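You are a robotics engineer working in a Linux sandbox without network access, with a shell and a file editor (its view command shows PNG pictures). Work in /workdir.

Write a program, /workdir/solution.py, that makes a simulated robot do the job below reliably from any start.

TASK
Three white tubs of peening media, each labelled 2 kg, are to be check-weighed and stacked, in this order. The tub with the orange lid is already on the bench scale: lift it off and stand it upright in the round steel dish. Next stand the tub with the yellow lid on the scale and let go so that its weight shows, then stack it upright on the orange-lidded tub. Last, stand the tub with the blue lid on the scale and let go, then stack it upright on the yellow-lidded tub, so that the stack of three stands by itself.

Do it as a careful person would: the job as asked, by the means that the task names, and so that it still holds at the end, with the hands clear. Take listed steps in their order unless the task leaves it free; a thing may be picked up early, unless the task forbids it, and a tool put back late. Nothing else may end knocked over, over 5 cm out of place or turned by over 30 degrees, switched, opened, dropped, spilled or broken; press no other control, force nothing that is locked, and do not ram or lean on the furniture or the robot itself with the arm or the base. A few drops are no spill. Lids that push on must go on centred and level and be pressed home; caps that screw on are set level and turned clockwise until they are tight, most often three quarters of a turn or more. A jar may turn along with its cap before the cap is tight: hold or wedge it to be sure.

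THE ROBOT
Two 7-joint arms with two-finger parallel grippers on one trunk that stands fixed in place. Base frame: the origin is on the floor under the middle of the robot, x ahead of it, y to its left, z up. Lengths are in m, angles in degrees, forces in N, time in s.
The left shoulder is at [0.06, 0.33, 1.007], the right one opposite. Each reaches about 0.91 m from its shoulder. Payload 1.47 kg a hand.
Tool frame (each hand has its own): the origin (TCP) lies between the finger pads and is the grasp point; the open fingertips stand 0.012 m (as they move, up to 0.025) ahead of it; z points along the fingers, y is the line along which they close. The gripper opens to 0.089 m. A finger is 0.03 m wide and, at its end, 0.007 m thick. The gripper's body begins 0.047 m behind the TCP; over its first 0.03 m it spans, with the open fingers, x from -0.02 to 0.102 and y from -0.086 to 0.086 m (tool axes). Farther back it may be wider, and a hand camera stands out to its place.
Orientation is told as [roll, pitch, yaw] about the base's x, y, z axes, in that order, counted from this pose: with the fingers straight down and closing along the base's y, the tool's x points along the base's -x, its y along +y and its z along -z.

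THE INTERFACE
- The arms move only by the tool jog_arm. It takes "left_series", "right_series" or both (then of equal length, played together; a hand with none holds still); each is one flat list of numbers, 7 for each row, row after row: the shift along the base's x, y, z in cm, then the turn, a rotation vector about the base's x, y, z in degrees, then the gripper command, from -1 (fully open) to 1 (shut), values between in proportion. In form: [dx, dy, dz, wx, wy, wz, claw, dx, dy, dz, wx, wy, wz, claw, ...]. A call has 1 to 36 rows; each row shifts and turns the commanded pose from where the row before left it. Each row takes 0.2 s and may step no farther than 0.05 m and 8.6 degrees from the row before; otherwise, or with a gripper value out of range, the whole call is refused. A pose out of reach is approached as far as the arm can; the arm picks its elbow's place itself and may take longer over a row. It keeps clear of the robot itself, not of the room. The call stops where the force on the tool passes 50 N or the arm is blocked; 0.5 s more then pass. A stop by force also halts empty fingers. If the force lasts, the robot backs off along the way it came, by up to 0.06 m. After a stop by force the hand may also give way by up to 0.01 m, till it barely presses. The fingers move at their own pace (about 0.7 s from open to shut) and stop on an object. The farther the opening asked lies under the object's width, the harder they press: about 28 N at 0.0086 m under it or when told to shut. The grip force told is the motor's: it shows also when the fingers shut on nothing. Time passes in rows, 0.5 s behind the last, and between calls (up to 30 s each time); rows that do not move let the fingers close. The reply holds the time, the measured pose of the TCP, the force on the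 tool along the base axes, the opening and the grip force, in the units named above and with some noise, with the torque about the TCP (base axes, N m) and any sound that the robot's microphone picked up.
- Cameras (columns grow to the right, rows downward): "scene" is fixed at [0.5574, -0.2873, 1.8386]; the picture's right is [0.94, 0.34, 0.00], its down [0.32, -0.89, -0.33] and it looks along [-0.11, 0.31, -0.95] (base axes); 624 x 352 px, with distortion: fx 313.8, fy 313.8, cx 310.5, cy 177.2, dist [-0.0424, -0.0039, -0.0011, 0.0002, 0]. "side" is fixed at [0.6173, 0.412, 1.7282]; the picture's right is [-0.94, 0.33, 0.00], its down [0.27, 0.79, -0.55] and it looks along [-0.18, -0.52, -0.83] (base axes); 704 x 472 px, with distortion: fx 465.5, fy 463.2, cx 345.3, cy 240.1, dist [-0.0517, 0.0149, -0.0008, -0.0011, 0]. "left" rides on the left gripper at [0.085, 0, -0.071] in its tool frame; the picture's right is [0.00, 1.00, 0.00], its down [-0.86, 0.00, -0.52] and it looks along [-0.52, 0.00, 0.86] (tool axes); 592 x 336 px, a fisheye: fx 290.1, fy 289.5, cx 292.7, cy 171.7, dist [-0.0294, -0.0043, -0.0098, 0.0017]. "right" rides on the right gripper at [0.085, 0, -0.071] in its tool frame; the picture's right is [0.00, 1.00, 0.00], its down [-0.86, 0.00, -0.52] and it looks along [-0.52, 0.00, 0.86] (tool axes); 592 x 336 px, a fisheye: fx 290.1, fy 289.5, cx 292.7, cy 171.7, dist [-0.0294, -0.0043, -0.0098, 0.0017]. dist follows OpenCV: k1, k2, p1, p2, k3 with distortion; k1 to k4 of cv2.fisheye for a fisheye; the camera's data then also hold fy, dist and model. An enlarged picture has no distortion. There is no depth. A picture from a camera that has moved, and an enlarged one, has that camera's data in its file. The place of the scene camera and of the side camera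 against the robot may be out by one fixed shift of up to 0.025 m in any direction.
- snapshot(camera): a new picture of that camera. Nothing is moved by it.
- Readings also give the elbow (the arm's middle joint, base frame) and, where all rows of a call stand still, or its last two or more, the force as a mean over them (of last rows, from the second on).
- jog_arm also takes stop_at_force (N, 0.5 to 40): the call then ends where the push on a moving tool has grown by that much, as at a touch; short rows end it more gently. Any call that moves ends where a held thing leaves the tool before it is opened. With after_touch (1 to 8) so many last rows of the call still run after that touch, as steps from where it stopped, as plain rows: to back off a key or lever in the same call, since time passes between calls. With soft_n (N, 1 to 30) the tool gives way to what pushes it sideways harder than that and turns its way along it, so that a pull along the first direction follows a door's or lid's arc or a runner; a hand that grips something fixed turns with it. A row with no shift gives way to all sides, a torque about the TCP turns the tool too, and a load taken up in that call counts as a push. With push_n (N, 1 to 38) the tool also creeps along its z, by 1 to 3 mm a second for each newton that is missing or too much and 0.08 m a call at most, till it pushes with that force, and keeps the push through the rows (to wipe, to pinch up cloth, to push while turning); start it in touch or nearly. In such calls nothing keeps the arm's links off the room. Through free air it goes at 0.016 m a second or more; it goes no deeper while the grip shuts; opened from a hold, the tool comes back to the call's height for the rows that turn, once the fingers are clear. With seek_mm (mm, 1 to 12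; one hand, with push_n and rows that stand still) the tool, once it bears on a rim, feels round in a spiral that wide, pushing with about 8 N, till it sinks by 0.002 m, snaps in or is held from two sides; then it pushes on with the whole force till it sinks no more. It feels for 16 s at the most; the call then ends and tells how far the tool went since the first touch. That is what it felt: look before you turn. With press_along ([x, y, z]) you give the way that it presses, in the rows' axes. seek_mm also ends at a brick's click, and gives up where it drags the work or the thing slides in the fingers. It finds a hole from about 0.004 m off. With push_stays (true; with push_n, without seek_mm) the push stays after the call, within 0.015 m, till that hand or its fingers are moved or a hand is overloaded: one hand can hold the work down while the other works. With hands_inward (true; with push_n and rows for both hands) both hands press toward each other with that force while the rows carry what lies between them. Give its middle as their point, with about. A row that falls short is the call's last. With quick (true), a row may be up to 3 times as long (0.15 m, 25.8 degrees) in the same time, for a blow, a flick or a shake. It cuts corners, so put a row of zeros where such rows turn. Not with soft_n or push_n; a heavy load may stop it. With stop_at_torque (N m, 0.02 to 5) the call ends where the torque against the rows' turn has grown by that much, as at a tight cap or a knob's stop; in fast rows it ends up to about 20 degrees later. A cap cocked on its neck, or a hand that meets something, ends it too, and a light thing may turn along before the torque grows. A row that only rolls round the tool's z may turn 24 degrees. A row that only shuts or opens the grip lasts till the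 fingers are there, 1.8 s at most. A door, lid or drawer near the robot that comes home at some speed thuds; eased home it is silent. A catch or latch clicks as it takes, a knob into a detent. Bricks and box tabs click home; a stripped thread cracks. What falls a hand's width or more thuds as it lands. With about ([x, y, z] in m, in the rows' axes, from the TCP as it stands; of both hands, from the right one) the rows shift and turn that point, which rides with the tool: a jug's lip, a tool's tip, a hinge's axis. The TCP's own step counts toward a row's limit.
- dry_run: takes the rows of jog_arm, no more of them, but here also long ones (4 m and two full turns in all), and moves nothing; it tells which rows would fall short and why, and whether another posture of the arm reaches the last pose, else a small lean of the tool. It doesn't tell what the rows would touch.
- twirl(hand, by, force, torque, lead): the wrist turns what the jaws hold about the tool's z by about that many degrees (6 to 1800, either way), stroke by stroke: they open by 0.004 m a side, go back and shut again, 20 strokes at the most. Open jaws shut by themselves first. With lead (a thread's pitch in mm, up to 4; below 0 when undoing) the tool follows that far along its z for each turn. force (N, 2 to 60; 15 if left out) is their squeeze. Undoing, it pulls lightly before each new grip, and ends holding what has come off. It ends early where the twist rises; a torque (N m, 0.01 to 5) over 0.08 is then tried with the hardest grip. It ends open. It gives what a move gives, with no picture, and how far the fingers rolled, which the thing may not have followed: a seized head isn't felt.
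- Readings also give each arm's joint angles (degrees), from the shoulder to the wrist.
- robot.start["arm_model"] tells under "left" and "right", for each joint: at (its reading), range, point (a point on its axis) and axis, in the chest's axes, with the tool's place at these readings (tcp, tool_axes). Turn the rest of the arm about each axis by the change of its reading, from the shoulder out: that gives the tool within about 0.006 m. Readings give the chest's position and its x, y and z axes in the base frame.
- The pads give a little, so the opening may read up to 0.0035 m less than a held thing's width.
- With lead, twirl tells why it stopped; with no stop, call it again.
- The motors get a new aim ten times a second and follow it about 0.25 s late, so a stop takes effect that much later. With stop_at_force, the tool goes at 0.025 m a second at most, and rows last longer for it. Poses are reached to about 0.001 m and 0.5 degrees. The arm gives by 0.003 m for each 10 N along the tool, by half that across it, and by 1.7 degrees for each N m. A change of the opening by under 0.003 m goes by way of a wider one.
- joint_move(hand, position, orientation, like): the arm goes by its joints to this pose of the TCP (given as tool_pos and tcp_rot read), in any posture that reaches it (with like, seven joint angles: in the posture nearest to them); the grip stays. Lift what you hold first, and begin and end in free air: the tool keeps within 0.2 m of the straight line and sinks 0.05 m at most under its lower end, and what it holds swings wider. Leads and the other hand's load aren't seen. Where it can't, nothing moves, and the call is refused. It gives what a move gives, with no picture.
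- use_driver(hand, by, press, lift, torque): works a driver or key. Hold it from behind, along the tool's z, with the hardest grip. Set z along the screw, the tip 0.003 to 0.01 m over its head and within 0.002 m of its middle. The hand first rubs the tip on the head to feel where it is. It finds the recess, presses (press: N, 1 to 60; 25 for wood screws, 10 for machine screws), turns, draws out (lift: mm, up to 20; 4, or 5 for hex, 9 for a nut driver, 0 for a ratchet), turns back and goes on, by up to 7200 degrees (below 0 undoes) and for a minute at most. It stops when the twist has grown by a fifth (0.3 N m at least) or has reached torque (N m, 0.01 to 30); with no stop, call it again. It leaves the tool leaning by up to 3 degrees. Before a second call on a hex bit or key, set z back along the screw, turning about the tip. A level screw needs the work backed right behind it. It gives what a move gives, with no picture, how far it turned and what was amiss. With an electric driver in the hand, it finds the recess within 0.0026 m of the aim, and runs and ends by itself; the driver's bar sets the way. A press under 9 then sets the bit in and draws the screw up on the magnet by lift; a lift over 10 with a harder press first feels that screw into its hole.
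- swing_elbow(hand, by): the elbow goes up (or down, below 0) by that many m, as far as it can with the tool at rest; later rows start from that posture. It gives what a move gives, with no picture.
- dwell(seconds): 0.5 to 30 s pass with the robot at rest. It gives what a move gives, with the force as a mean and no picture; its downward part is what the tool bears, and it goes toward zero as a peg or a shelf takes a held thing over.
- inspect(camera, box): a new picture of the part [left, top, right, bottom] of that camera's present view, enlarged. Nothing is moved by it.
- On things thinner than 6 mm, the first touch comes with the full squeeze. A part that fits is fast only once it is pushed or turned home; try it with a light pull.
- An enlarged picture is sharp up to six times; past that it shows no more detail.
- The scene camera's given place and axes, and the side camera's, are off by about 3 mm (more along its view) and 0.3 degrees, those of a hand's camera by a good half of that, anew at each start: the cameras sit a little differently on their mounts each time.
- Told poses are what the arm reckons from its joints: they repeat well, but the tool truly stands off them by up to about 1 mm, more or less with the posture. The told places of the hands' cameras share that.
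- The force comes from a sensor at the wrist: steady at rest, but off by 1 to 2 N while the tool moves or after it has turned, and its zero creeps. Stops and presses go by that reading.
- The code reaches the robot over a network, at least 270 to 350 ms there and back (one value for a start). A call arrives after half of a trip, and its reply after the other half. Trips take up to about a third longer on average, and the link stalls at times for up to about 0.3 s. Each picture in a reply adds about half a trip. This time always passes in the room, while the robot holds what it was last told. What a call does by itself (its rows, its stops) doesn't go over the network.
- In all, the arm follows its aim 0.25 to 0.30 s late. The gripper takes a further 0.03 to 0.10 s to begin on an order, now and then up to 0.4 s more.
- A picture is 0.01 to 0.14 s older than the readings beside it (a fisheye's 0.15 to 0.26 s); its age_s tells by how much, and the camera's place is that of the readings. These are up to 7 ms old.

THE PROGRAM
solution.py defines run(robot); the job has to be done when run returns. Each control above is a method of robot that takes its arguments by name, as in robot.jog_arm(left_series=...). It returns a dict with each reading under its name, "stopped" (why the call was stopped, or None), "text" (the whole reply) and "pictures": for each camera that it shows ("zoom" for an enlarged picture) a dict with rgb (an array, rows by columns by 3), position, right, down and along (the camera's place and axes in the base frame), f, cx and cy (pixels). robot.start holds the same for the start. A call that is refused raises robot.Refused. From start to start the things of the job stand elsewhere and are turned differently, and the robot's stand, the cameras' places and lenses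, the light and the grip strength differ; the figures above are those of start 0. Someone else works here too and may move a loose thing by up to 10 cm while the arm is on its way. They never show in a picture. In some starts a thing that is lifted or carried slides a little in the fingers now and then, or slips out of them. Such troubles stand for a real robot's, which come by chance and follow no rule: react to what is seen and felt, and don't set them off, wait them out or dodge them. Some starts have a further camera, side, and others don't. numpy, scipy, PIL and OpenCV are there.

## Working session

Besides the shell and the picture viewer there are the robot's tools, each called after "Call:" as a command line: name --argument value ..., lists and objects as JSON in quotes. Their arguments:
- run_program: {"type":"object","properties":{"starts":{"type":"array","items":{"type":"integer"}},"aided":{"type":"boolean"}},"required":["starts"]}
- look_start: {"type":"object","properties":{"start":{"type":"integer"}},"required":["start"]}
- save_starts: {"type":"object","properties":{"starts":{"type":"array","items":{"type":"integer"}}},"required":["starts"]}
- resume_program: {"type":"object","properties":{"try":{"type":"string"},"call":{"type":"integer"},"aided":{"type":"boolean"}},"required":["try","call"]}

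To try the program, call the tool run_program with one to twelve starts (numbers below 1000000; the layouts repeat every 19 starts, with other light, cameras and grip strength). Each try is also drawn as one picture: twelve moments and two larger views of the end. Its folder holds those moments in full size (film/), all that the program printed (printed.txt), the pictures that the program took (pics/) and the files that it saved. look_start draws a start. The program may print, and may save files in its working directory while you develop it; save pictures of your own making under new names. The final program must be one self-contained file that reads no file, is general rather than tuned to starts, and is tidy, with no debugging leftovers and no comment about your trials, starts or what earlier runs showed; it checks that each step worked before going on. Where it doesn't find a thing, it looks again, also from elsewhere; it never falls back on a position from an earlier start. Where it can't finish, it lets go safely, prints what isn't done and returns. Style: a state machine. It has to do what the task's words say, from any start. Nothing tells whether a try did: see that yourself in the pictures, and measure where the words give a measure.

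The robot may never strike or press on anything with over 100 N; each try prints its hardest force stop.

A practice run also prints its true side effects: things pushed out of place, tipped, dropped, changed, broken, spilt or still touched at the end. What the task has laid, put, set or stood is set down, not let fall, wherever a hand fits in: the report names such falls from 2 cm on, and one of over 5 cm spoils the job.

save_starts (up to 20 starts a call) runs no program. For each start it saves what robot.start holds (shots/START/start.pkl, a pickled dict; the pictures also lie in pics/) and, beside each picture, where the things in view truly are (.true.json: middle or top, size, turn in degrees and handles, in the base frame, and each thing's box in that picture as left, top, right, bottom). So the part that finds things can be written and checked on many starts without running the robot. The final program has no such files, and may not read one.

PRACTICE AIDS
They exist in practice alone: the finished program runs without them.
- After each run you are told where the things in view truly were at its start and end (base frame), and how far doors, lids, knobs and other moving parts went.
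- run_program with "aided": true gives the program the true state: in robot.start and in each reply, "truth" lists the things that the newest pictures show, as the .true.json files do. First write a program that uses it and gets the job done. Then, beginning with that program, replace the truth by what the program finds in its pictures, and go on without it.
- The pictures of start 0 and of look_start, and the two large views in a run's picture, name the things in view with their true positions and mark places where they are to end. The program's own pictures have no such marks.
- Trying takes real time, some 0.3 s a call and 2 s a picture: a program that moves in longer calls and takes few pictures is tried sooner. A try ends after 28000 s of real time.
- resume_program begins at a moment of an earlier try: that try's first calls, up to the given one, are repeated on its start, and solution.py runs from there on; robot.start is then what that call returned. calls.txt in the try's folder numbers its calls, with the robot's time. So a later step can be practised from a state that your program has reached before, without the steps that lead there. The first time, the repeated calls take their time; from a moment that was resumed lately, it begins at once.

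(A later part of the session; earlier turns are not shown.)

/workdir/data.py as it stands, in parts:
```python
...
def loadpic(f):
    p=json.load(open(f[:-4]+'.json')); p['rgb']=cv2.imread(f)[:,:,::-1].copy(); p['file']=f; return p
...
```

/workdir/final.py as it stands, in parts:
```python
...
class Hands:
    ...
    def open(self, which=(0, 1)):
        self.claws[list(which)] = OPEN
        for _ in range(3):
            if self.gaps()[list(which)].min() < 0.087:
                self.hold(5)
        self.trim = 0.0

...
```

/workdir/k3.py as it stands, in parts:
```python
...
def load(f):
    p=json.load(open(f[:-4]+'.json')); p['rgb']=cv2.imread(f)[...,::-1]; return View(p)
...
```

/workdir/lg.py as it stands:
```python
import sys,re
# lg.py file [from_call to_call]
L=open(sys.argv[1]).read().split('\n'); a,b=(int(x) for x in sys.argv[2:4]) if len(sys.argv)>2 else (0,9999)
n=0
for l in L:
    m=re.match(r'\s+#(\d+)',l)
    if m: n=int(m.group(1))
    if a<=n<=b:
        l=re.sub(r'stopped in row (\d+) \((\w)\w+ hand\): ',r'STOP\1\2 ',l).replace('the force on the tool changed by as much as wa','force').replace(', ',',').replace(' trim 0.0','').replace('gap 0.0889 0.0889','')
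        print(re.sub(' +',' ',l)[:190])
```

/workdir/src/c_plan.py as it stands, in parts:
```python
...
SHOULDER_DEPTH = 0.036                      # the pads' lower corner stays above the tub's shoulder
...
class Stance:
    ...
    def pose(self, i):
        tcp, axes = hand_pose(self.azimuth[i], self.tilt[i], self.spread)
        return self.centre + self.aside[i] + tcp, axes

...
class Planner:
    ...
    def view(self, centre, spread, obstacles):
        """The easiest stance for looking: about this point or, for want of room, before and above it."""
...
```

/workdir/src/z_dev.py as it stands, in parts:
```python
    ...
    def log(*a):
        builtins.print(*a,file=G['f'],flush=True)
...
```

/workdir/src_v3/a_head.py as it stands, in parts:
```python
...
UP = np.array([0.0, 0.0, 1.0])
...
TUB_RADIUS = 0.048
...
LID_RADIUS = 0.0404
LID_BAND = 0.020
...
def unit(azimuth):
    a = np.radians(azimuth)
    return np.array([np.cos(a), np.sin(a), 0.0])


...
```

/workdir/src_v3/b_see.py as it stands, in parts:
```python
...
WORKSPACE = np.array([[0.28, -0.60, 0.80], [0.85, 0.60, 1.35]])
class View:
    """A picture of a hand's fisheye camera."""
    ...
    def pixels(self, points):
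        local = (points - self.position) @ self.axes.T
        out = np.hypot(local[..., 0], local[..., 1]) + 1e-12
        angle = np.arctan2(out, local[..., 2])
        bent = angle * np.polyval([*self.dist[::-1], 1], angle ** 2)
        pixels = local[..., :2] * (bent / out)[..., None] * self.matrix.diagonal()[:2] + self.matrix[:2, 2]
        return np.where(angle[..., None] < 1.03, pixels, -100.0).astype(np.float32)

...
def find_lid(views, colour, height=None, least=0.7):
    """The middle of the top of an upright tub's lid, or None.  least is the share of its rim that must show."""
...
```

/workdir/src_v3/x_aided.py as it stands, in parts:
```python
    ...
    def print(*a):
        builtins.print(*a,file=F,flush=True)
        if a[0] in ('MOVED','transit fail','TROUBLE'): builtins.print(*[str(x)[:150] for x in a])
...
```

```bash
cd /workdir && python3 lg.py runs/042_start44/log.txt 104 146; echo ------; python3 lg.py runs/042_start55/log.txt 11 23
```

```text
 #105 t=227.5 tcp[591,-280,1010] F[[-0.2,0.1,-0.5],[-0.0,-0.4,0.7]] gap 0.0887 0.0887 
 #106 t=232.8 tcp[591,-280,956] F[[0.0,0.1,0.1],[-0.0,-0.5,0.1]] gap 0.0887 0.0887 
 #109 t=236.2 tcp[591,-281,958] F[[1.1,1.2,0.2],[-1.9,-3.4,6.5]] gap 0.08 0.0788 true [590,-280,970] tilt 0 
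lift blue scale done 3
 #110 t=238.9 tcp[591,-280,959] F[[1.0,3.6,-7.0],[-0.1,-3.4,-10.7]] gap 0.08 0.0788 true [589,-279,971] tilt 0 
carry blue scale done 3
 #111 t=242.0 tcp[591,-282,978] F[[-0.4,7.9,-17.3],[0.4,-8.3,1.2]] gap 0.0796 0.0 true [589,-276,970] tilt 0 STOP7r the held thing left the tool; the commanded 
 #112 t=243.9 tcp[592,-281,978] F[[-0.6,-1.3,-5.1],[0.0,0.1,0.1]] gap 0.0796 0.0887 true [589,-275,971] tilt 1 
 #113 t=246.6 tcp[596,-293,1005] F[[-0.9,-1.4,-4.5],[0.0,0.2,0.2]] gap 0.0796 0.0887 true [590,-275,971] tilt 1 
turn_back blue scale done 3
go_on blue scale done 3
carry blue scale done 3
lower blue scale done 3
put_back blue scale done 3
release blue scale done 3
 #114 t=249.2 tcp[596,-293,1005] F[[-0.4,0.0,-0.5],[0.3,0.1,-0.0]] gap 0.0887 0.0887 
 #115 t=252.1 tcp[594,-293,1058] F[[-0.2,0.1,-0.3],[0.1,-0.0,-0.1]] gap 0.0887 0.0887 ['right hand out of reach,approached as far as the arm can: row 10 (row 10: the arm is stretched; short 
 sees blue [591,-274,970] err [2,2,0]
verify blue scale done 3
 sees blue [589,-274,967] err [0,2,-3]
next_step blue scale done 3
check_goal blue scale done 3
 #118 t=260.0 tcp[579,-136,1030] F[[0.0,0.1,-0.2],[0.5,0.2,0.3]] gap 0.0887 0.0887 
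approach blue scale done 3
 #121 t=265.8 tcp[589,-274,1008] F[[-0.1,-0.0,0.0],[0.2,0.1,0.1]] gap 0.0887 0.0887 
 sees blue [590,-276,969] err [1,0,-1]
grip blue scale done 3 [110. -70.] [35. 55.] 5
 #124 t=269.0 tcp[589,-275,1011] F[[-0.1,0.0,0.0],[0.1,0.1,0.1]] gap 0.0887 0.0887 
 #125 t=274.3 tcp[590,-276,956] F[[-0.1,-0.1,-0.1],[0.1,-0.2,0.4]] gap 0.0887 0.0887 
 #128 t=277.7 tcp[590,-277,958] F[[1.2,1.1,0.0],[-1.3,-4.3,5.5]] gap 0.08 0.0788 true [589,-275,970] tilt 0 
lift blue scale done 3
 #129 t=280.4 tcp[590,-276,959] F[[0.6,3.7,-7.1],[-0.2,-3.6,-10.8]] gap 0.08 0.0788 true [588,-274,971] tilt 0 
carry blue scale done 3
 #130 t=282.7 tcp[589,-276,992] F[[0.9,3.0,-8.7],[-1.1,-3.0,-11.7]] gap 0.08 0.0788 true [588,-274,1004] tilt 1 
carry blue scale done 3
 #133 t=288.5 tcp[579,-135,993] F[[4.1,0.9,-21.6],[-3.2,-4.6,19.9]] gap 0.0796 0.0709 true [589,-155,1023] tilt 31 
lower blue scale done 3
 #136 t=292.4 tcp[580,-138,994] F[[1.7,3.4,-18.3],[-0.6,-4.4,14.9]] gap 0.0796 0.0709 trim -3.0 true [589,-156,1022] tilt 29 
turn_back blue scale done 3
go_on blue scale done 3
carry blue scale done 3
 #137 t=294.5 tcp[579,-137,997] F[[-4.6,10.7,-18.7],[4.8,-10.2,-1.6]] gap 0.08 0.068 trim -3.0 true [576,-134,1001] tilt 5 
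carry blue scale done 3
 !! MOVED scale [580,-120,868] [580,-120,875] tilt 3
 #138 t=297.6 tcp[586,-222,997] F[[3.2,0.8,-10.4],[-0.3,-1.5,4.0]] gap 0.08 0.0 trim -3.0 true [582,-210,991] tilt 4 STOP11r the held thing left the tool; the commanded 
 !! MOVED scale [580,-120,875] [580,-120,868] tilt 0
 #139 t=299.5 tcp[586,-222,995] F[[0.8,1.0,-9.6],[-0.3,0.1,0.7]] gap 0.08 0.0887 true [582,-209,992] tilt 4 
 #140 t=302.6 tcp[590,-233,1023] F[[0.7,1.1,-9.0],[0.1,0.2,-0.0]] gap 0.08 0.0887 true [581,-209,992] tilt 4 
go_on blue scale done 3
carry blue scale done 3
 #141 t=305.9 tcp[595,-294,1033] F[[-0.0,0.5,-18.3],[0.0,0.1,-0.4]] gap 0.08 0.0887 true [582,-269,977] tilt 4 STOP10l the arm was blocked; the commanded pose is n 
turn_back blue scale done 3
go_on blue scale done 3
carry blue scale done 3
 #142 t=308.0 tcp[594,-294,1045] F[[-0.1,1.7,-12.2],[0.2,0.5,-0.2]] gap 0.08 0.0887 true [583,-270,973] tilt 2 STOP4l the arm was blocked; the commanded pose is no ['right hand out of reach,
turn_back blue scale done 3
go_on blue scale done 3
put_back blue scale done 3
 #143 t=310.1 tcp[594,-295,1043] F[[-1.3,1.2,-10.7],[0.2,0.1,-0.2]] gap 0.08 0.0887 true [583,-271,971] tilt 1 
 #144 t=312.2 tcp[594,-295,1043] F[[-2.2,1.3,-9.7],[0.2,0.3,0.1]] gap 0.08 0.0887 true [583,-271,971] tilt 1 
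 #145 t=314.3 tcp[594,-295,1041] F[[-3.0,2.0,-8.0],[0.1,0.1,-0.3]] gap 0.08 0.0887 true [583,-271,971] tilt 1 
 #146 t=316.4 tcp[594,-295,1041] F[[-2.5,1.4,-6.7],[-0.2,0.2,-0.0]] gap 0.08 0.0887 true [583,-271,971] tilt 0 
------
 #11 t=27.9 tcp[577,-71,1029] F[[-0.1,0.2,-0.3],[0.0,0.2,0.1]] 
 sees orange [580,-72,987] err [0,-2,-1]
grip orange dish done 0 [ 65. -120.] [35. 55.] 6
 #14 t=31.3 tcp[577,-71,1029] F[[0.0,0.3,-0.5],[-0.0,0.3,0.1]] 
 #15 t=36.6 tcp[579,-71,974] F[[-0.1,0.0,0.3],[-0.1,-0.0,0.2]] 
 #18 t=40.2 tcp[579,-71,975] F[[0.4,1.8,1.4],[-2.1,-3.6,4.0]] gap 0.0803 0.0788 true [581,-69,988] tilt 0 
lift orange dish done 0
 #19 t=43.0 tcp[578,-70,978] F[[1.2,2.7,-10.5],[-1.0,-2.5,-10.0]] gap 0.0803 0.0788 true [580,-69,990] tilt 0 
carry orange dish done 0
 #20 t=45.4 tcp[580,-43,1016] F[[0.4,1.3,0.0],[-1.6,-1.0,0.6]] gap 0.0 0.0 true [583,-51,988] tilt 0 STOP8r the held thing left the tool; the commanded 
release orange dish done 0
 #21 t=47.4 tcp[581,-44,1016] F[[-0.1,0.1,0.1],[0.0,0.0,-0.2]] 
 #22 t=51.1 tcp[579,-42,1071] F[[0.0,-0.2,0.0],[-0.1,0.2,-0.3]] 
 sees orange [581,-43,1029] err [-2,8,41]
verify orange dish done 0
 sees orange [583,-53,988] err [0,-2,0]
next_step orange dish done 0
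check_goal orange dish done 0
```

```bash
cd /workdir && cat > rel.py <<'EOF'
import sys,json,re,numpy as np
d=sys.argv[1]; a,b=int(sys.argv[2]),int(sys.argv[3])
J=json.load(open(d+'/joints.json'))
T={int(m.group(1)):(float(m.group(3)),eval(m.group(2))) for m in re.finditer(r'#(\d+) .*F(\[\[.*?\]\]) .*trim (\S+)',open(d+'/log.txt').read())}
ref=None
for j in J:
    if not a<=j[0]<=b: continue
    l,r=np.array(j[4]),np.array(j[5]); e=j[8]
    if not e['shut']: ref=(l[2]-r[2], l[2], r[2], np.hypot(*(l-r)[:2])); lid=None; continue
    lid=lid or e['true'][2]
    print(j[0],j[1][:5],'y%4d'%(l[1]*500+r[1]*500),'zL %.1f zR %.1f lid %.1f'%((l[2]-ref[1])*1e3,(r[2]-ref[2])*1e3,(e['true'][2]-lid)*1e3),'rel %.1f'%((l[2]-r[2]-ref[0])*1e3),'sep %.1f'%((np.hypot(*(l-r)[:2])-ref[3])*1e3),'trim',T[j[0]][0],'load',-T[j[0]][1][0][2],-T[j[0]][1][1][2],'tilt',e['tilt'])
EOF
python3 rel.py runs/042_start64 1 200 | cut -c1-120
```

```text
18 grip y-120 zL 1.0 zR 1.9 lid 0.0 rel -0.9 sep 1.3 trim 0.0 load -1.7 -3.9 tilt 0
19 lift y-120 zL 3.7 zR 4.5 lid 3.0 rel -0.8 sep 1.5 trim 0.0 load 10.8 9.8 tilt 0
20 carry y -59 zL 37.0 zR 37.9 lid 37.0 rel -0.9 sep 1.3 trim 0.0 load 11.4 9.0 tilt 1
23 carry y  60 zL 36.8 zR 40.7 lid 37.0 rel -3.9 sep 0.9 trim 0.0 load 16.1 4.3 tilt 1
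26 lower y  60 zL 37.1 zR 40.8 lid 37.0 rel -3.7 sep 0.8 trim -1.2 load 14.9 5.4 tilt 1
27 lower y  59 zL -1.6 zR 4.5 lid -1.0 rel -6.1 sep 0.6 trim -1.2 load 15.0 2.2 tilt 2
28 lower y  60 zL -2.1 zR 4.3 lid -2.0 rel -6.4 sep 0.5 trim -1.2 load 5.3 3.1 tilt 1
29 lower y  61 zL -2.5 zR 4.1 lid -3.0 rel -6.6 sep 0.4 trim -1.2 load -1.0 2.0 tilt 1
47 grip y 202 zL 2.4 zR 0.4 lid 0.0 rel 2.0 sep 2.8 trim 0.0 load -3.9 -0.1 tilt 0
48 lift y 200 zL 6.0 zR 4.1 lid 4.0 rel 1.9 sep 3.1 trim 0.0 load 9.6 11.4 tilt 0
49 carry y 159 zL 36.3 zR 34.4 lid 34.0 rel 1.9 sep 3.0 trim 0.0 load 7.4 13.4 tilt 0
50 carry y -37 zL 36.4 zR 34.6 lid 34.0 rel 1.8 sep 2.3 trim 0.6 load 7.1 13.6 tilt 0
53 carry y-134 zL 35.9 zR 34.2 lid 34.0 rel 1.7 sep 2.2 trim 1.2 load 8.0 12.8 tilt 0
56 lower y-132 zL 36.2 zR 34.5 lid 34.0 rel 1.7 sep 2.3 trim 1.7 load 9.4 11.4 tilt 0
57 lower y-133 zL 20.9 zR 19.1 lid 18.0 rel 1.8 sep 2.4 trim 1.7 load 9.4 11.7 tilt 0
58 lower y-132 zL 20.5 zR 18.8 lid 18.0 rel 1.7 sep 2.3 trim 1.7 load 6.7 7.8 tilt 0
59 lower y-132 zL 20.5 zR 18.7 lid 18.0 rel 1.8 sep 2.4 trim 1.7 load 4.2 3.2 tilt 0
60 lower y-132 zL 20.4 zR 18.5 lid 18.0 rel 1.9 sep 2.4 trim 1.7 load -1.5 -0.6 tilt 0
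82 grip y-133 zL 1.6 zR 0.4 lid 0.0 rel 1.2 sep 1.2 trim 0.0 load -1.7 -0.7 tilt 0
83 lift y-133 zL 5.8 zR 4.8 lid 5.0 rel 1.0 sep 1.2 trim 0.0 load 8.5 12.2 tilt 0
84 carry y -68 zL 124.2 zR 136.6 lid 123.0 rel -12.4 sep -1.2 trim 0.0 load 25.0 -4.2 tilt 1
87 carry y  61 zL 125.0 zR 137.1 lid 124.0 rel -12.1 sep -0.8 trim -2.9 load 21.2 -0.7 tilt 1
90 lower y  58 zL 124.6 zR 137.0 lid 124.0 rel -12.4 sep -0.9 trim -3.0 load 21.5 -1.1 tilt 1
91 lower y  58 zL 118.3 zR 130.8 lid 118.0 rel -12.5 sep -1.1 trim -3.0 load 21.7 -1.2 tilt 1
92 lower y  58 zL 118.1 zR 130.5 lid 117.0 rel -12.4 sep -1.1 trim -3.0 load 17.7 -3.2 tilt 1
93 lower y  58 zL 117.8 zR 130.3 lid 117.0 rel -12.5 sep -1.2 trim -3.0 load 15.0 -5.9 tilt 1
94 lower y  59 zL 117.7 zR 130.1 lid 117.0 rel -12.4 sep -1.2 trim -3.0 load 13.6 -9.0 tilt 0
95 lower y  59 zL 117.5 zR 130.0 lid 116.0 rel -12.5 sep -1.2 trim -3.0 load 10.6 -10.3 tilt 0
121 grip y-281 zL 0.6 zR 2.2 lid 0.0 rel -1.6 sep 3.0 trim 0.0 load -1.0 -7.3 tilt 0
122 lift y-278 zL 1.4 zR 2.5 lid 1.0 rel -1.1 sep 3.1 trim 0.0 load 7.2 13.3 tilt 0
123 lift y-278 zL 1.4 zR 2.6 lid 1.0 rel -1.2 sep 3.2 trim 0.6 load 7.5 13.1 tilt 0
124 lift y-278 zL 1.3 zR 2.4 lid 1.0 rel -1.1 sep 3.2 trim 1.2 load 8.5 11.7 tilt 0
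125 carry y-278 zL 29.6 zR 30.7 lid 29.0 rel -1.1 sep 3.0 trim 1.2 load 7.3 13.0 tilt 0
128 carry y-131 zL 23.7 zR 38.0 lid 22.0 rel -14.3 sep 6.6 trim 1.7 load 23.4 -2.8 tilt 0
129 carry y-279 zL 36.4 zR 51.4 lid 36.0 rel -15.0 sep 7.4 trim 0.0 load 20.8 -0.1 tilt 1
130 put_b y-279 zL 0.9 zR 16.4 lid 0.0 rel -15.5 sep 7.6 trim -2.1 load 11.8 4.2 tilt 0
131 put_b y-279 zL 0.8 zR 16.4 lid 0.0 rel -15.6 sep 7.7 trim -2.1 load 9.4 0.9 tilt 0
132 put_b y-279 zL 0.7 zR 16.4 lid 0.0 rel -15.7 sep 7.7 trim -2.1 load 7.6 -3.2 tilt 0
147 grip y-275 zL 0.7 zR 2.5 lid 0.0 rel -1.8 sep 2.6 trim 0.0 load -0.2 -7.6 tilt 0
148 lift y-273 zL 1.1 zR 2.9 lid 1.0 rel -1.8 sep 2.4 trim 0.0 load 8.0 12.6 tilt 0
149 carry y-274 zL 28.4 zR 30.2 lid 28.0 rel -1.8 sep 2.7 trim 0.0 load 8.2 12.4 tilt 0
152 carry y-131 zL 23.3 zR 37.4 lid 29.0 rel -14.1 sep 3.4 trim 0.0 load 25.2 -4.5 tilt 6
155 lower y-137 zL 24.5 zR 38.8 lid 30.0 rel -14.3 sep 3.2 trim -3.0 load 22.8 -2.3 tilt 6
156 lower y-137 zL 22.2 zR 36.9 lid 27.0 rel -14.7 sep 3.4 trim -3.0 load 19.7 -7.3 tilt 5
157 lower y-137 zL 21.9 zR 36.8 lid 27.0 rel -14.9 sep 3.4 trim -3.0 load 17.5 -13.2 tilt 5
173 grip y-133 zL 0.0 zR 2.6 lid 0.0 rel -2.6 sep 2.2 trim 0.0 load 0.1 -3.5 tilt 0
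174 lift y-131 zL 1.5 zR 4.1 lid 2.0 rel -2.6 sep 2.0 trim 0.0 load 8.5 12.4 tilt 0
175 carry y-131 zL 170.1 zR 191.7 lid 174.0 rel -21.6 sep 8.7 trim 0.0 load 21.7 -1.2 tilt 5
176 carry y-130 zL 59.4 zR 83.4 lid 62.0 rel -24.0 sep 9.2 trim 0.0 load 22.2 -1.5 tilt 3
177 put_b y-129 zL 1.6 zR 26.3 lid 3.0 rel -24.7 sep 9.7 trim -2.4 load 13.9 -1.7 tilt 2
178 put_b y-129 zL 1.3 zR 26.3 lid 3.0 rel -25.0 sep 9.7 trim -2.4 load 11.2 -5.2 tilt 2
179 put_b y-129 zL 1.2 zR 26.4 lid 2.0 rel -25.2 sep 9.7 trim -2.4 load 8.0 -8.8 tilt 1
194 grip y-123 zL 0.2 zR 2.5 lid 0.0 rel -2.3 sep 1.5 trim 0.0 load -2.8 -5.5 tilt 0
195 lift y-122 zL 1.3 zR 2.9 lid 1.0 rel -1.6 sep 1.3 trim 0.0 load 7.1 13.0 tilt 0
196 lift y-122 zL 1.1 zR 2.6 lid 1.0 rel -1.5 sep 1.3 trim 0.6 load 8.0 12.2 tilt 0
197 carry y-122 zL 182.9 zR 184.9 lid 183.0 rel -2.0 sep 1.4 trim 0.6 load 7.5 12.8 tilt 0
198 carry y -62 zL 246.1 zR 248.1 lid 246.0 rel -2.0 sep 1.3 trim 1.1 load 9.5 10.5 tilt 0
```

```bash
cd /workdir && ls runs/032_start58; python3 - <<'EOF'
import re
L=open('runs/032_start58/calls.txt').read().split('\n')
print(len(L)); print('\n'.join(l[:150] for l in L[16:30]))
EOF
cat runs/032_start58/printed.txt | head; python3 lg.py runs/042_start47/log.txt 160 176
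```

```text
calls.txt
film
film.png
pics
printed.txt
solution.py
255
17 34.3 s snapshot
18 37.0 s jog_arm
19 39.6 s jog_arm
20 42.2 s jog_arm
21 44.1 s jog_arm
22 47.5 s jog_arm
23 47.8 s snapshot
24 48.3 s snapshot
25 51.9 s jog_arm
26 52.2 s snapshot
27 52.6 s snapshot
28 54.9 s jog_arm
29 60.0 s jog_arm
30 60.3 s snapshot
Done: the tubs are weighed and stand stacked in the dish.
 #160 t=375.9 tcp[625,-87,972] F[[0.0,0.1,-0.0],[-0.1,0.3,0.0]] gap 0.0888 0.0888 
 #163 t=379.5 tcp[625,-87,972] F[[1.7,0.3,0.2],[-2.4,-2.4,1.8]] gap 0.0783 0.0783 true [629,-83,988] tilt 0 
lift blue yellow done 4
 #164 t=382.2 tcp[625,-86,976] F[[1.0,2.6,-7.9],[-1.1,-2.7,-12.3]] gap 0.0783 0.0777 true [629,-82,992] tilt 0 
carry blue yellow done 4
 #165 t=385.8 tcp[623,-75,1086] F[[4.1,3.9,-23.5],[0.4,1.0,-0.1]] gap 0.078 0.0 true [623,-55,1081] tilt 8 STOP15r the held thing left the tool; the commanded 
 #166 t=387.9 tcp[622,-80,1090] F[[0.0,0.3,-20.2],[-0.1,-0.0,0.0]] gap 0.078 0.0888 true [626,-66,1084] tilt 0 
 #167 t=390.6 tcp[624,-89,1118] F[[-0.1,0.2,-20.4],[-0.2,0.1,0.1]] gap 0.078 0.0888 true [626,-66,1085] tilt 0 
turn_back blue yellow done 4
go_on blue yellow done 4
carry blue yellow done 4
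 #168 t=392.2 tcp[623,-100,1112] F[[0.5,0.3,-19.6],[-0.3,0.1,-0.2]] gap 0.078 0.0888 true [626,-78,1077] tilt 0 ['right hand out of reach,approached as far as the arm can: row 3 (row 3: the 
turn_back blue yellow done 4
go_on blue yellow done 4
carry blue yellow done 4
 #169 t=394.5 tcp[623,-104,1108] F[[0.0,-0.1,-20.3],[-0.1,0.0,-0.1]] gap 0.078 0.0888 true [628,-83,1072] tilt 1 
lower blue yellow done 4
put_back blue yellow done 4
 #170 t=399.7 tcp[622,-102,1021] F[[0.1,-0.6,-11.0],[-0.1,-0.3,0.0]] gap 0.078 0.0888 true [626,-82,988] tilt 0 STOP22l the force on the tool changed by as much as 
 #171 t=401.7 tcp[621,-103,1021] F[[-1.7,0.8,-7.9],[0.1,-0.2,-0.1]] gap 0.078 0.0888 true [626,-82,988] tilt 0 
 #172 t=403.8 tcp[621,-103,1020] F[[-2.5,1.1,-5.1],[-0.0,-0.3,-0.1]] gap 0.078 0.0888 true [626,-82,988] tilt 0 
 #173 t=405.8 tcp[621,-103,1019] F[[-2.6,1.1,-3.1],[0.0,-0.3,0.0]] gap 0.078 0.0888 true [627,-82,988] tilt 0 
release blue yellow done 4
 #174 t=408.3 tcp[621,-103,1019] F[[-0.0,-0.1,-0.7],[-0.2,-0.4,-0.1]] gap 0.0888 0.0888 
 #175 t=410.4 tcp[624,-107,1045] F[[-0.3,0.3,0.1],[-0.1,-0.1,-0.1]] gap 0.0888 0.0888 ['right hand out of reach,approached as far as the arm can: row 6 (row 6: the arm is stretched; short by
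 sees blue [627,-81,986] err [1,0,-2]
verify blue yellow done 4
 sees blue [627,-79,984] err [1,2,-4]
next_step blue yellow done 4
check_goal blue yellow done 4
 !! MOVED yellow [646,105,1104] [651,117,1104] tilt 0
```

```bash
cd /workdir && ls shots | head -30 | tr '\n' ' '; ls shots/0 shots/0/pics; python3 -c "
import json,glob
f=sorted(glob.glob('shots/0/**/*scene*.true.json',recursive=True))[0]
for t in json.load(open(f)) if isinstance(json.load(open(f)),list) else json.load(open(f)).get('things',json.load(open(f))): print(str(t)[:600])
"; cat data.py
```

```text
0 1 10 11 12 13 14 15 16 17 18 2 3 4 5 6 7 8 9 shots/0:
pics
start.pkl

shots/0/pics:
000_left.json
000_left.png
000_left.true.json
000_right.json
000_right.png
000_right.true.json
000_scene.json
000_scene.png
000_scene.true.json
000_side.json
000_side.png
000_side.true.json
{'name': 'coarse steel shot tub', 'centre': [0.63, -0.12, 0.928], 'size': [0.096, 0.096, 0.12], 'yaw': -90.0, 'tilt': 0, 'foot_top_z': [0.868, 0.988], 'box': [337, 222, 375, 259]}
{'name': 'steel parts dish', 'centre': [0.65, 0.06, 0.871], 'size': [0.15, 0.146, 0.042], 'yaw': -90.0, 'tilt': 0, 'foot_top_z': [0.85, 0.892], 'box': [354, 168, 402, 213]}
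{'name': 'fine steel shot tub', 'centre': [0.65, 0.2, 0.91], 'size': [0.096, 0.096, 0.12], 'yaw': -90.0, 'tilt': 0, 'foot_top_z': [0.85, 0.97], 'box': [373, 129, 409, 168]}
{'name': 'bench scale', 'centre': [0.63, -0.12, 0.859], 'size': [0.17, 0.22, 0.018], 'yaw': -90.0, 'tilt': 0, 'foot_top_z': [0.85, 0.868], 'box': [311, 208, 394, 281]}
{'name': 'ceramic bead tub', 'centre': [0.64, -0.28, 0.91], 'size': [0.096, 0.096, 0.12], 'yaw': -90.0, 'tilt': 0, 'foot_top_z': [0.85, 0.97], 'box': [323, 279, 360, 317]}
import json,glob,os,pickle,cv2,numpy as np
def loadpic(f):
    p=json.load(open(f[:-4]+'.json')); p['rgb']=cv2.imread(f)[:,:,::-1].copy(); p['file']=f; return p
def looks(dirs=None):
    out=[]
    for d in dirs or (['runs/012_start4']+sorted(glob.glob('runs/013_start*'))):
        log=json.load(open(d+'/log.json'))
        fs=sorted(f for f in glob.glob(d+'/pics/*.png') if not os.path.basename(f).startswith('000'))
        cur=None
        for f,l in zip(fs,log):
            if l['cam']=='left':
                cur=dict(dir=d,tag=l['tag'],files={},centre=np.array(l.get('centre',[0,0,0]))); out.append(cur)
            cur['files'][l['cam']]=f; cur['W']={k:np.array(v) for k,v in l['W'].items()}
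    return out
```

```bash
cd /workdir && for s in 55 57 61 64; do echo $s $(tail -n 1 runs/032_start$s/calls.txt) $(ls runs/032_start$s/pics/*.png | tail -16 | xargs -n1 basename | tr '\n' ' '); done; cat mos.py; cat src/y_res.py src/probe.py probe.py 2>/dev/null
```

```text
55 153 335.1 s jog_arm 159_left.png 160_right.png 163_left.png 164_right.png 166_left.png 167_right.png 169_left.png 170_right.png 173_left.png 174_right.png 176_left.png 177_right.png 179_left.png 180_right.png 183_left.png 184_right.png
57 53 105.9 s jog_arm 038_left.png 039_right.png 041_left.png 042_right.png 045_left.png 046_right.png 049_left.png 050_right.png 053_left.png 054_right.png 056_left.png 057_right.png 061_left.png 062_right.png 065_left.png 066_right.png
61 141 296.3 s jog_arm 145_left.png 146_right.png 149_left.png 150_right.png 152_left.png 153_right.png 155_left.png 156_right.png 159_left.png 160_right.png 162_left.png 163_right.png 165_left.png 166_right.png 169_left.png 170_right.png
64 174 371.2 s jog_arm 183_left.png 184_right.png 186_left.png 187_right.png 189_left.png 190_right.png 193_left.png 194_right.png 196_left.png 197_right.png 199_left.png 200_right.png 203_left.png 204_right.png 206_left.png 207_right.png
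import sys,glob
from PIL import Image
out=sys.argv[1]; cols=int(sys.argv[2]); fs=sys.argv[3:]
ims=[Image.open(f).convert('RGB') for f in fs]
W=max(i.size[0] for i in ims);H=max(i.size[1] for i in ims)
M=Image.new('RGB',(W*cols,H*((len(ims)+cols-1)//cols)))
for i,im in enumerate(ims): M.paste(im,((i%cols)*W,(i//cols)*H))
if M.size[0]>1800: M=M.resize((1800,M.size[1]*1800//M.size[0]),Image.LANCZOS)
M.save(out)


def _res():
    NAMES={'coarse steel shot tub':'orange','fine steel shot tub':'yellow','ceramic bead tub':'blue','steel parts dish':'dish','bench scale':'scale'}
    def begin(s):
        h=s.hands; P=h.poses(); z=np.array([p[1][:,2] for p in P])
        az=np.degrees(np.arctan2(-z[:,1],-z[:,0])); t=np.degrees(np.arccos(-z[:,2]))
        h.stance=min((Stance(np.zeros(3),az,t,sp) for sp in np.arange(0,.1,.005)),key=lambda st:np.ptp(h.offsets(st),axis=0).max())
        h.stance=h.stance.at(h.centre())
        for t in s.robot.start['truth']:
            if t['name'] in NAMES: s.scene.places[NAMES[t['name']]]=np.array([*t['centre'][:2],t['foot_top_z'][1]])
        sc=s.scene; sc.bench=.85; sc.homes=dict(sc.places); sc.missing=[m for m in sc.missing if m not in sc.places]; s.done=DONE
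        return s.search if sc.missing else s.next_step
    Job.begin=begin
_res()
def run(robot):
    r=robot.start
    def show(r):
        print(r['clock'],r.get('stopped'),*[(h[0],r[h+'_tool_pos'],r[h+'_contact_force'],r[h+'_finger_gap']) for h in('left','right')],[l for l in r['text'].split('\n') if 'heard' in l])
        for t in r.get('truth',[]):
            if 'tub' in t['name'] or 'dish' in t['name']: print('  ',t['name'][:7],t['centre'],t.get('tilt'))
    show(r)
```

```bash
cd /workdir && python3 mos.py /tmp/m.png 2 runs/032_start55/pics/{159_left,160_right}.png runs/032_start57/pics/{038_left,039_right}.png runs/032_start61/pics/{145_left,146_right}.png runs/032_start64/pics/{183_left,184_right}.png; ls runs/042_start57/pics/*.png | sed -n '84,92p'
```

```text
runs/042_start57/pics/220_right.png
runs/042_start57/pics/223_left.png
runs/042_start57/pics/224_right.png
runs/042_start57/pics/226_left.png
runs/042_start57/pics/227_right.png
runs/042_start57/pics/230_left.png
runs/042_start57/pics/231_right.png
runs/042_start57/pics/239_left.png
runs/042_start57/pics/240_right.png
```

View /tmp/m.png

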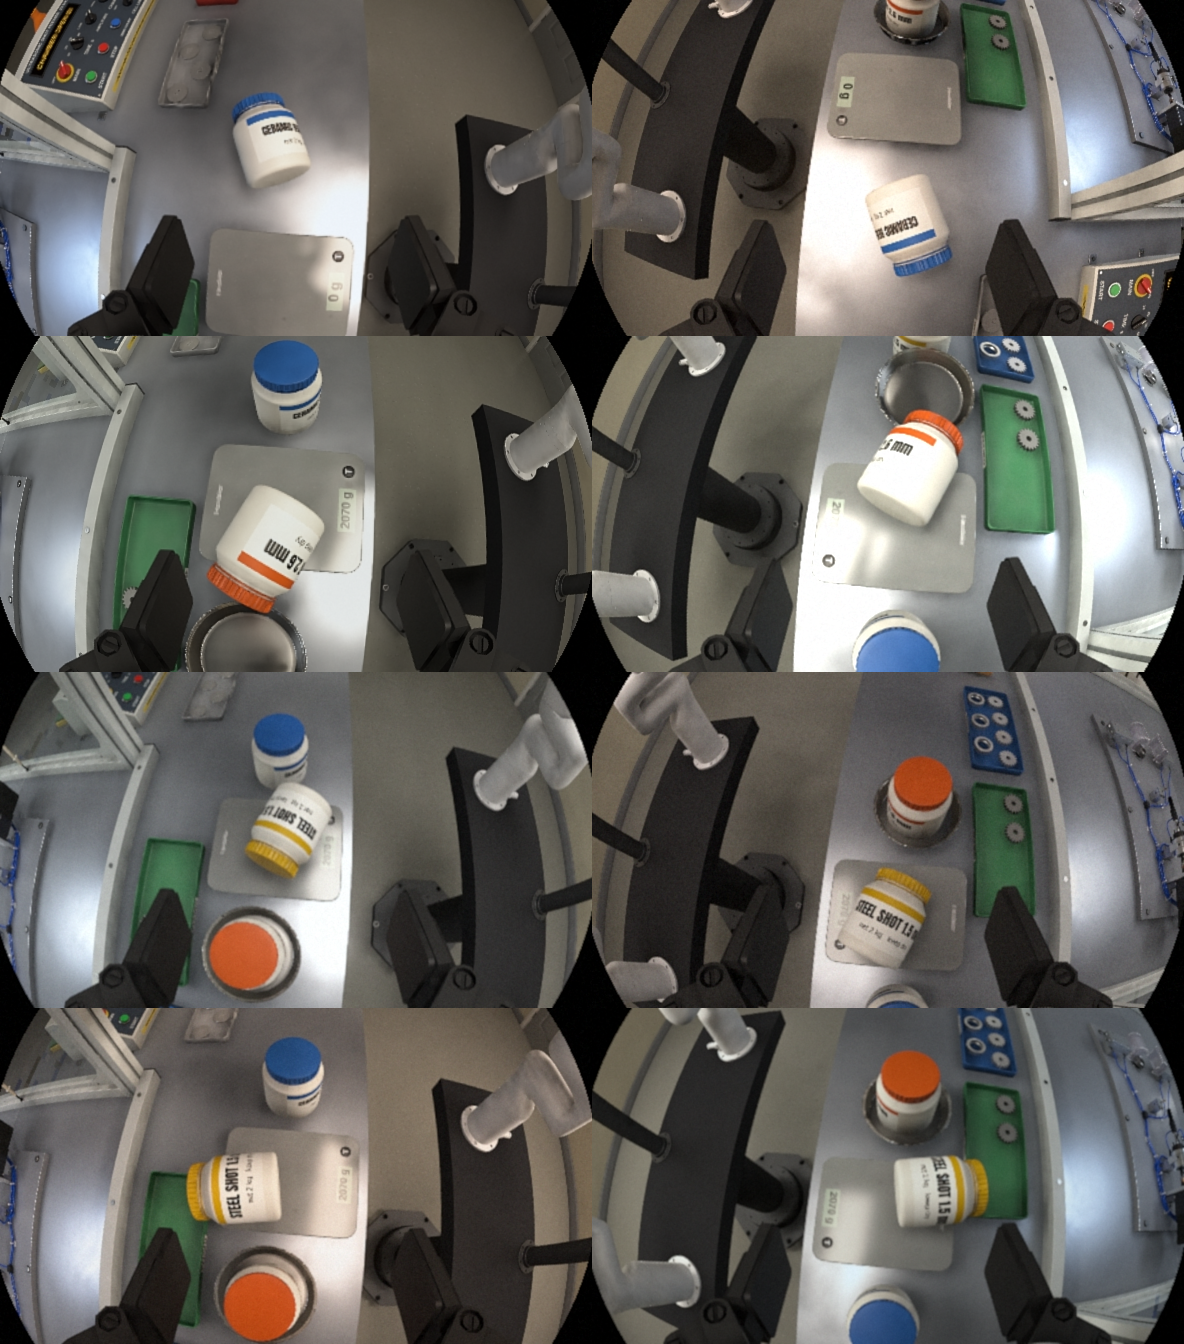

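```bash
cd /workdir && cp -r src src_v4 && cat > src/b_tilt.py <<'EOF'


def ray_gaps(eye, rays, middle, axis, radius, length=0.0):
    """How far each ray passes outside a cylinder."""
    miss = np.cross(rays, np.cross(eye - middle, rays))
    cosine = rays @ axis
    sine = np.sqrt(1.000001 - cosine ** 2)
    along = np.abs(miss @ axis) / sine
    across = np.sqrt(np.abs(np.sum(miss ** 2, axis=1) - along ** 2))
    x, y, _ = np.array([unit(a) for a in range(0, 91, 5)]).T[..., None]
    return np.max((along - sine * length / 2) * x + across * y - radius * np.hypot(cosine * x, y), axis=0)


def tub_axis(turn):
    return Rotation.from_rotvec([*turn, 0.0]).apply(UP)


def outline_gaps(values, sights):
    """How far outlines lie off that of a lid in any pose.  Seen from its foot, the tub hides a part of it."""
    lid, axis, gaps = values[:3], tub_axis(values[3:]), []
    for eye, rays in sights:
        gap = ray_gaps(eye, rays, lid - LID_BAND / 2 * axis, axis, LID_RADIUS, LID_BAND)
        hidden = -np.minimum(ray_gaps(eye, rays, lid - LID_BAND * axis, axis, LID_RADIUS - 0.002),
                             ray_gaps(eye, rays, lid - SHOULDER_DEPTH * axis, axis, TUB_RADIUS))
        gaps.append(np.where(rays @ axis > 0, np.maximum(gap, hidden), gap))
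    return np.concatenate(gaps)


def find_tub(views, colour, dbg=False):
    """The middle of a lid's top and the axis of its tub, however it leans or lies, or None.  Both views must show it."""
    best, most = None, 0.6
    eyes = [view.position for view in views]
    for outlines in product(*(view.outlines(colour) for view in views)):
        aims = [rays.mean(axis=0) for rays in outlines]
        lengths = np.linalg.lstsq(np.column_stack([aims[0], -aims[1]]), eyes[1] - eyes[0], rcond=None)[0]
        ends = np.array(eyes) + lengths[:, None] * aims
        if np.linalg.norm(ends[0] - ends[1]) > 0.03 or np.any((ends < WORKSPACE[0]) | (ends > WORKSPACE[1])):
            continue
        sights = list(zip(eyes, outlines))
        for turn in [np.zeros(2)] + [np.pi / 2 * unit(a)[:2] for a in range(0, 360, 60)]:
            values = np.array([*ends.mean(axis=0), *turn])
            for scale in (0.004, 0.001):
                values = least_squares(outline_gaps, values, args=(sights,), loss="cauchy", f_scale=scale,
                                       x_scale=[0.01, 0.01, 0.01, 0.3, 0.3], max_nfev=20).x
            support = np.mean(np.exp(-(outline_gaps(values, sights) / 0.002) ** 2))
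            if dbg: print('    ', (values[:3]*1000).round(), tub_axis(values[3:]).round(2), round(support,2))
            if support > most and tub_axis(values[3:])[2] > -0.4:
                best, most = (values[:3], tub_axis(values[3:])), support
    return best and (*best, most)
EOF
cat > q1.py <<'EOF'
import sys,glob,time,numpy as np
exec(open('src/a_head.py').read()+open('src/b_see.py').read()+open('src/b_shape.py').read()+open('src/c_plan.py').read()+open('src/b_tilt.py').read())
from data import *
for s,c in ((55,'blue'),(57,'orange'),(61,'yellow'),(64,'yellow')):
    fs=sorted(glob.glob(f'runs/032_start{s}/pics/*.png'))[-18:]
    print(s)
    for a,b in zip(fs[::2],fs[1::2]):
        v=[View(loadpic(f)) for f in (a,b)]; t=time.time(); r=find_tub(v,c)
        print('  ',a[-12:-9],[len(x.outlines(c)) for x in v],r and ((r[0]*1000).round(),'az %.0f tilt %.0f'%(np.degrees(np.arctan2(r[1][1],r[1][0])),np.degrees(np.arccos(r[1][2]))),round(r[2],2)),'%.1fs'%(time.time()-t), 'upright' if find_lid(v,c) is not None else '')
EOF
python3 q1.py
```

```text
55
   156 [3, 3] (array([ 642., -347.,  884.]), 'az -65 tilt 95', np.float64(0.66)) 7.7s 
   159 [2, 3] None 2.2s 
   163 [2, 3] None 0.0s 
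   166 [2, 3] (array([ 640., -342.,  889.]), 'az -65 tilt 103', np.float64(0.66)) 1.8s 
   169 [2, 2] None 1.6s 
   173 [1, 2] None 0.0s 
   176 [2, 2] None 0.0s 
   179 [2, 2] None 1.7s 
   183 [3, 1] None 1.7s 
57
   034 [2, 2] (array([ 616., -114., 1184.]), 'az 172 tilt 106', np.float64(1.0)) 5.6s 
   038 [2, 1] (array([671.,  -2., 911.]), 'az 65 tilt 93', np.float64(0.86)) 3.5s 
   041 [2, 2] (array([672.,  -6., 910.]), 'az 62 tilt 98', np.float64(0.68)) 5.0s 
   045 [0, 1] None 0.0s 
   049 [2, 2] (array([670.,  -1., 919.]), 'az 64 tilt 94', np.float64(0.71)) 1.3s 
   053 [1, 1] (array([671.,  -3., 909.]), 'az 64 tilt 97', np.float64(0.69)) 1.2s 
   056 [1, 1] (array([672.,  -4., 911.]), 'az 63 tilt 93', np.float64(0.73)) 1.0s 
   061 [0, 1] None 0.0s 
   065 [2, 0] None 0.0s 
61
   142 [2, 2] (array([639., -23., 912.]), 'az 67 tilt 93', np.float64(0.79)) 4.7s 
   145 [2, 2] (array([639., -23., 914.]), 'az 67 tilt 93', np.float64(0.74)) 6.7s 
   149 [2, 2] (array([638., -27., 914.]), 'az 62 tilt 99', np.float64(0.7)) 4.1s 
   152 [1, 2] (array([623., -38., 946.]), 'az 69 tilt 89', np.float64(0.63)) 2.0s 
   155 [1, 1] (array([639., -21., 917.]), 'az 65 tilt 93', np.float64(0.82)) 0.8s 
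   159 [2, 2] (array([625., -42., 958.]), 'az 66 tilt 102', np.float64(0.65)) 4.0s 
   162 [1, 2] (array([639., -23., 914.]), 'az 67 tilt 93', np.float64(0.68)) 2.0s 
   165 [0, 1] None 0.0s 
   169 [1, 0] None 0.0s 
64
   180 [2, 2] (array([ 559.,  -97., 1243.]), 'az -17 tilt 81', np.float64(0.97)) 4.0s 
   183 [2, 2] (array([663., -78., 916.]), 'az 8 tilt 94', np.float64(0.69)) 3.2s 
   186 [2, 0] None 0.0s 
   189 [1, 2] None 2.1s 
   193 [1, 0] None 0.0s 
   196 [2, 2] (array([664., -77., 918.]), 'az 8 tilt 91', np.float64(0.65)) 4.1s 
   199 [1, 2] (array([662., -77., 917.]), 'az 8 tilt 94', np.float64(0.68)) 1.0s 
   203 [0, 1] None 0.0s 
   206 [0, 0] None 0.0s 
```

```bash
cd /workdir && cat > q2.py <<'EOF'
import sys,glob,time,numpy as np
exec(open('src/a_head.py').read()+open('src/b_see.py').read()+open('src/b_shape.py').read()+open('src/c_plan.py').read()+open('src/b_tilt.py').read())
from data import *
tiles=[]
for s,c,k in ((55,'blue',156),(57,'orange',38),(61,'yellow',145),(64,'yellow',183)):
    fs=[f'runs/032_start{s}/pics/{k:03d}_left.png',f'runs/032_start{s}/pics/{k+1:03d}_right.png']
    P=[loadpic(f) for f in fs]; V=[View(p) for p in P]; lid,axis,sup=find_tub(V,c)[:3]
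    turn=np.cross(UP,axis); turn=turn/np.linalg.norm(turn)*np.arccos(axis[2])
    for p,v in zip(P,V):
        c0=v.pixels(lid[None])[0].astype(int); Z=4
        gx,gy=np.meshgrid(np.arange(112*Z)/Z+c0[0]-56-.375,np.arange(112*Z)/Z+c0[1]-56-.375)
        im=cv2.remap(p['rgb'],gx.astype('f4'),gy.astype('f4'),cv2.INTER_CUBIC)
        m=cv2.remap(v.masks[c],gx.astype('f4'),gy.astype('f4'),cv2.INTER_NEAREST)
        g=outline_gaps(np.array([*lid,*turn[:2]]),[(v.position,v.rays(np.column_stack([gx.ravel(),gy.ravel()])))]).reshape(gx.shape)
        cv2.drawContours(im,cv2.findContours(m,cv2.RETR_LIST,1)[0],-1,(255,0,255),1)
        cv2.drawContours(im,cv2.findContours((g<0).astype('u1'),cv2.RETR_LIST,1)[0],-1,(0,255,0),1)
        tiles.append(im)
cv2.imwrite('/tmp/m.png',np.vstack([np.hstack(tiles[::2]),np.hstack(tiles[1::2])])[:,:,::-1])
EOF
python3 q2.py
```

```text
(no output)
```

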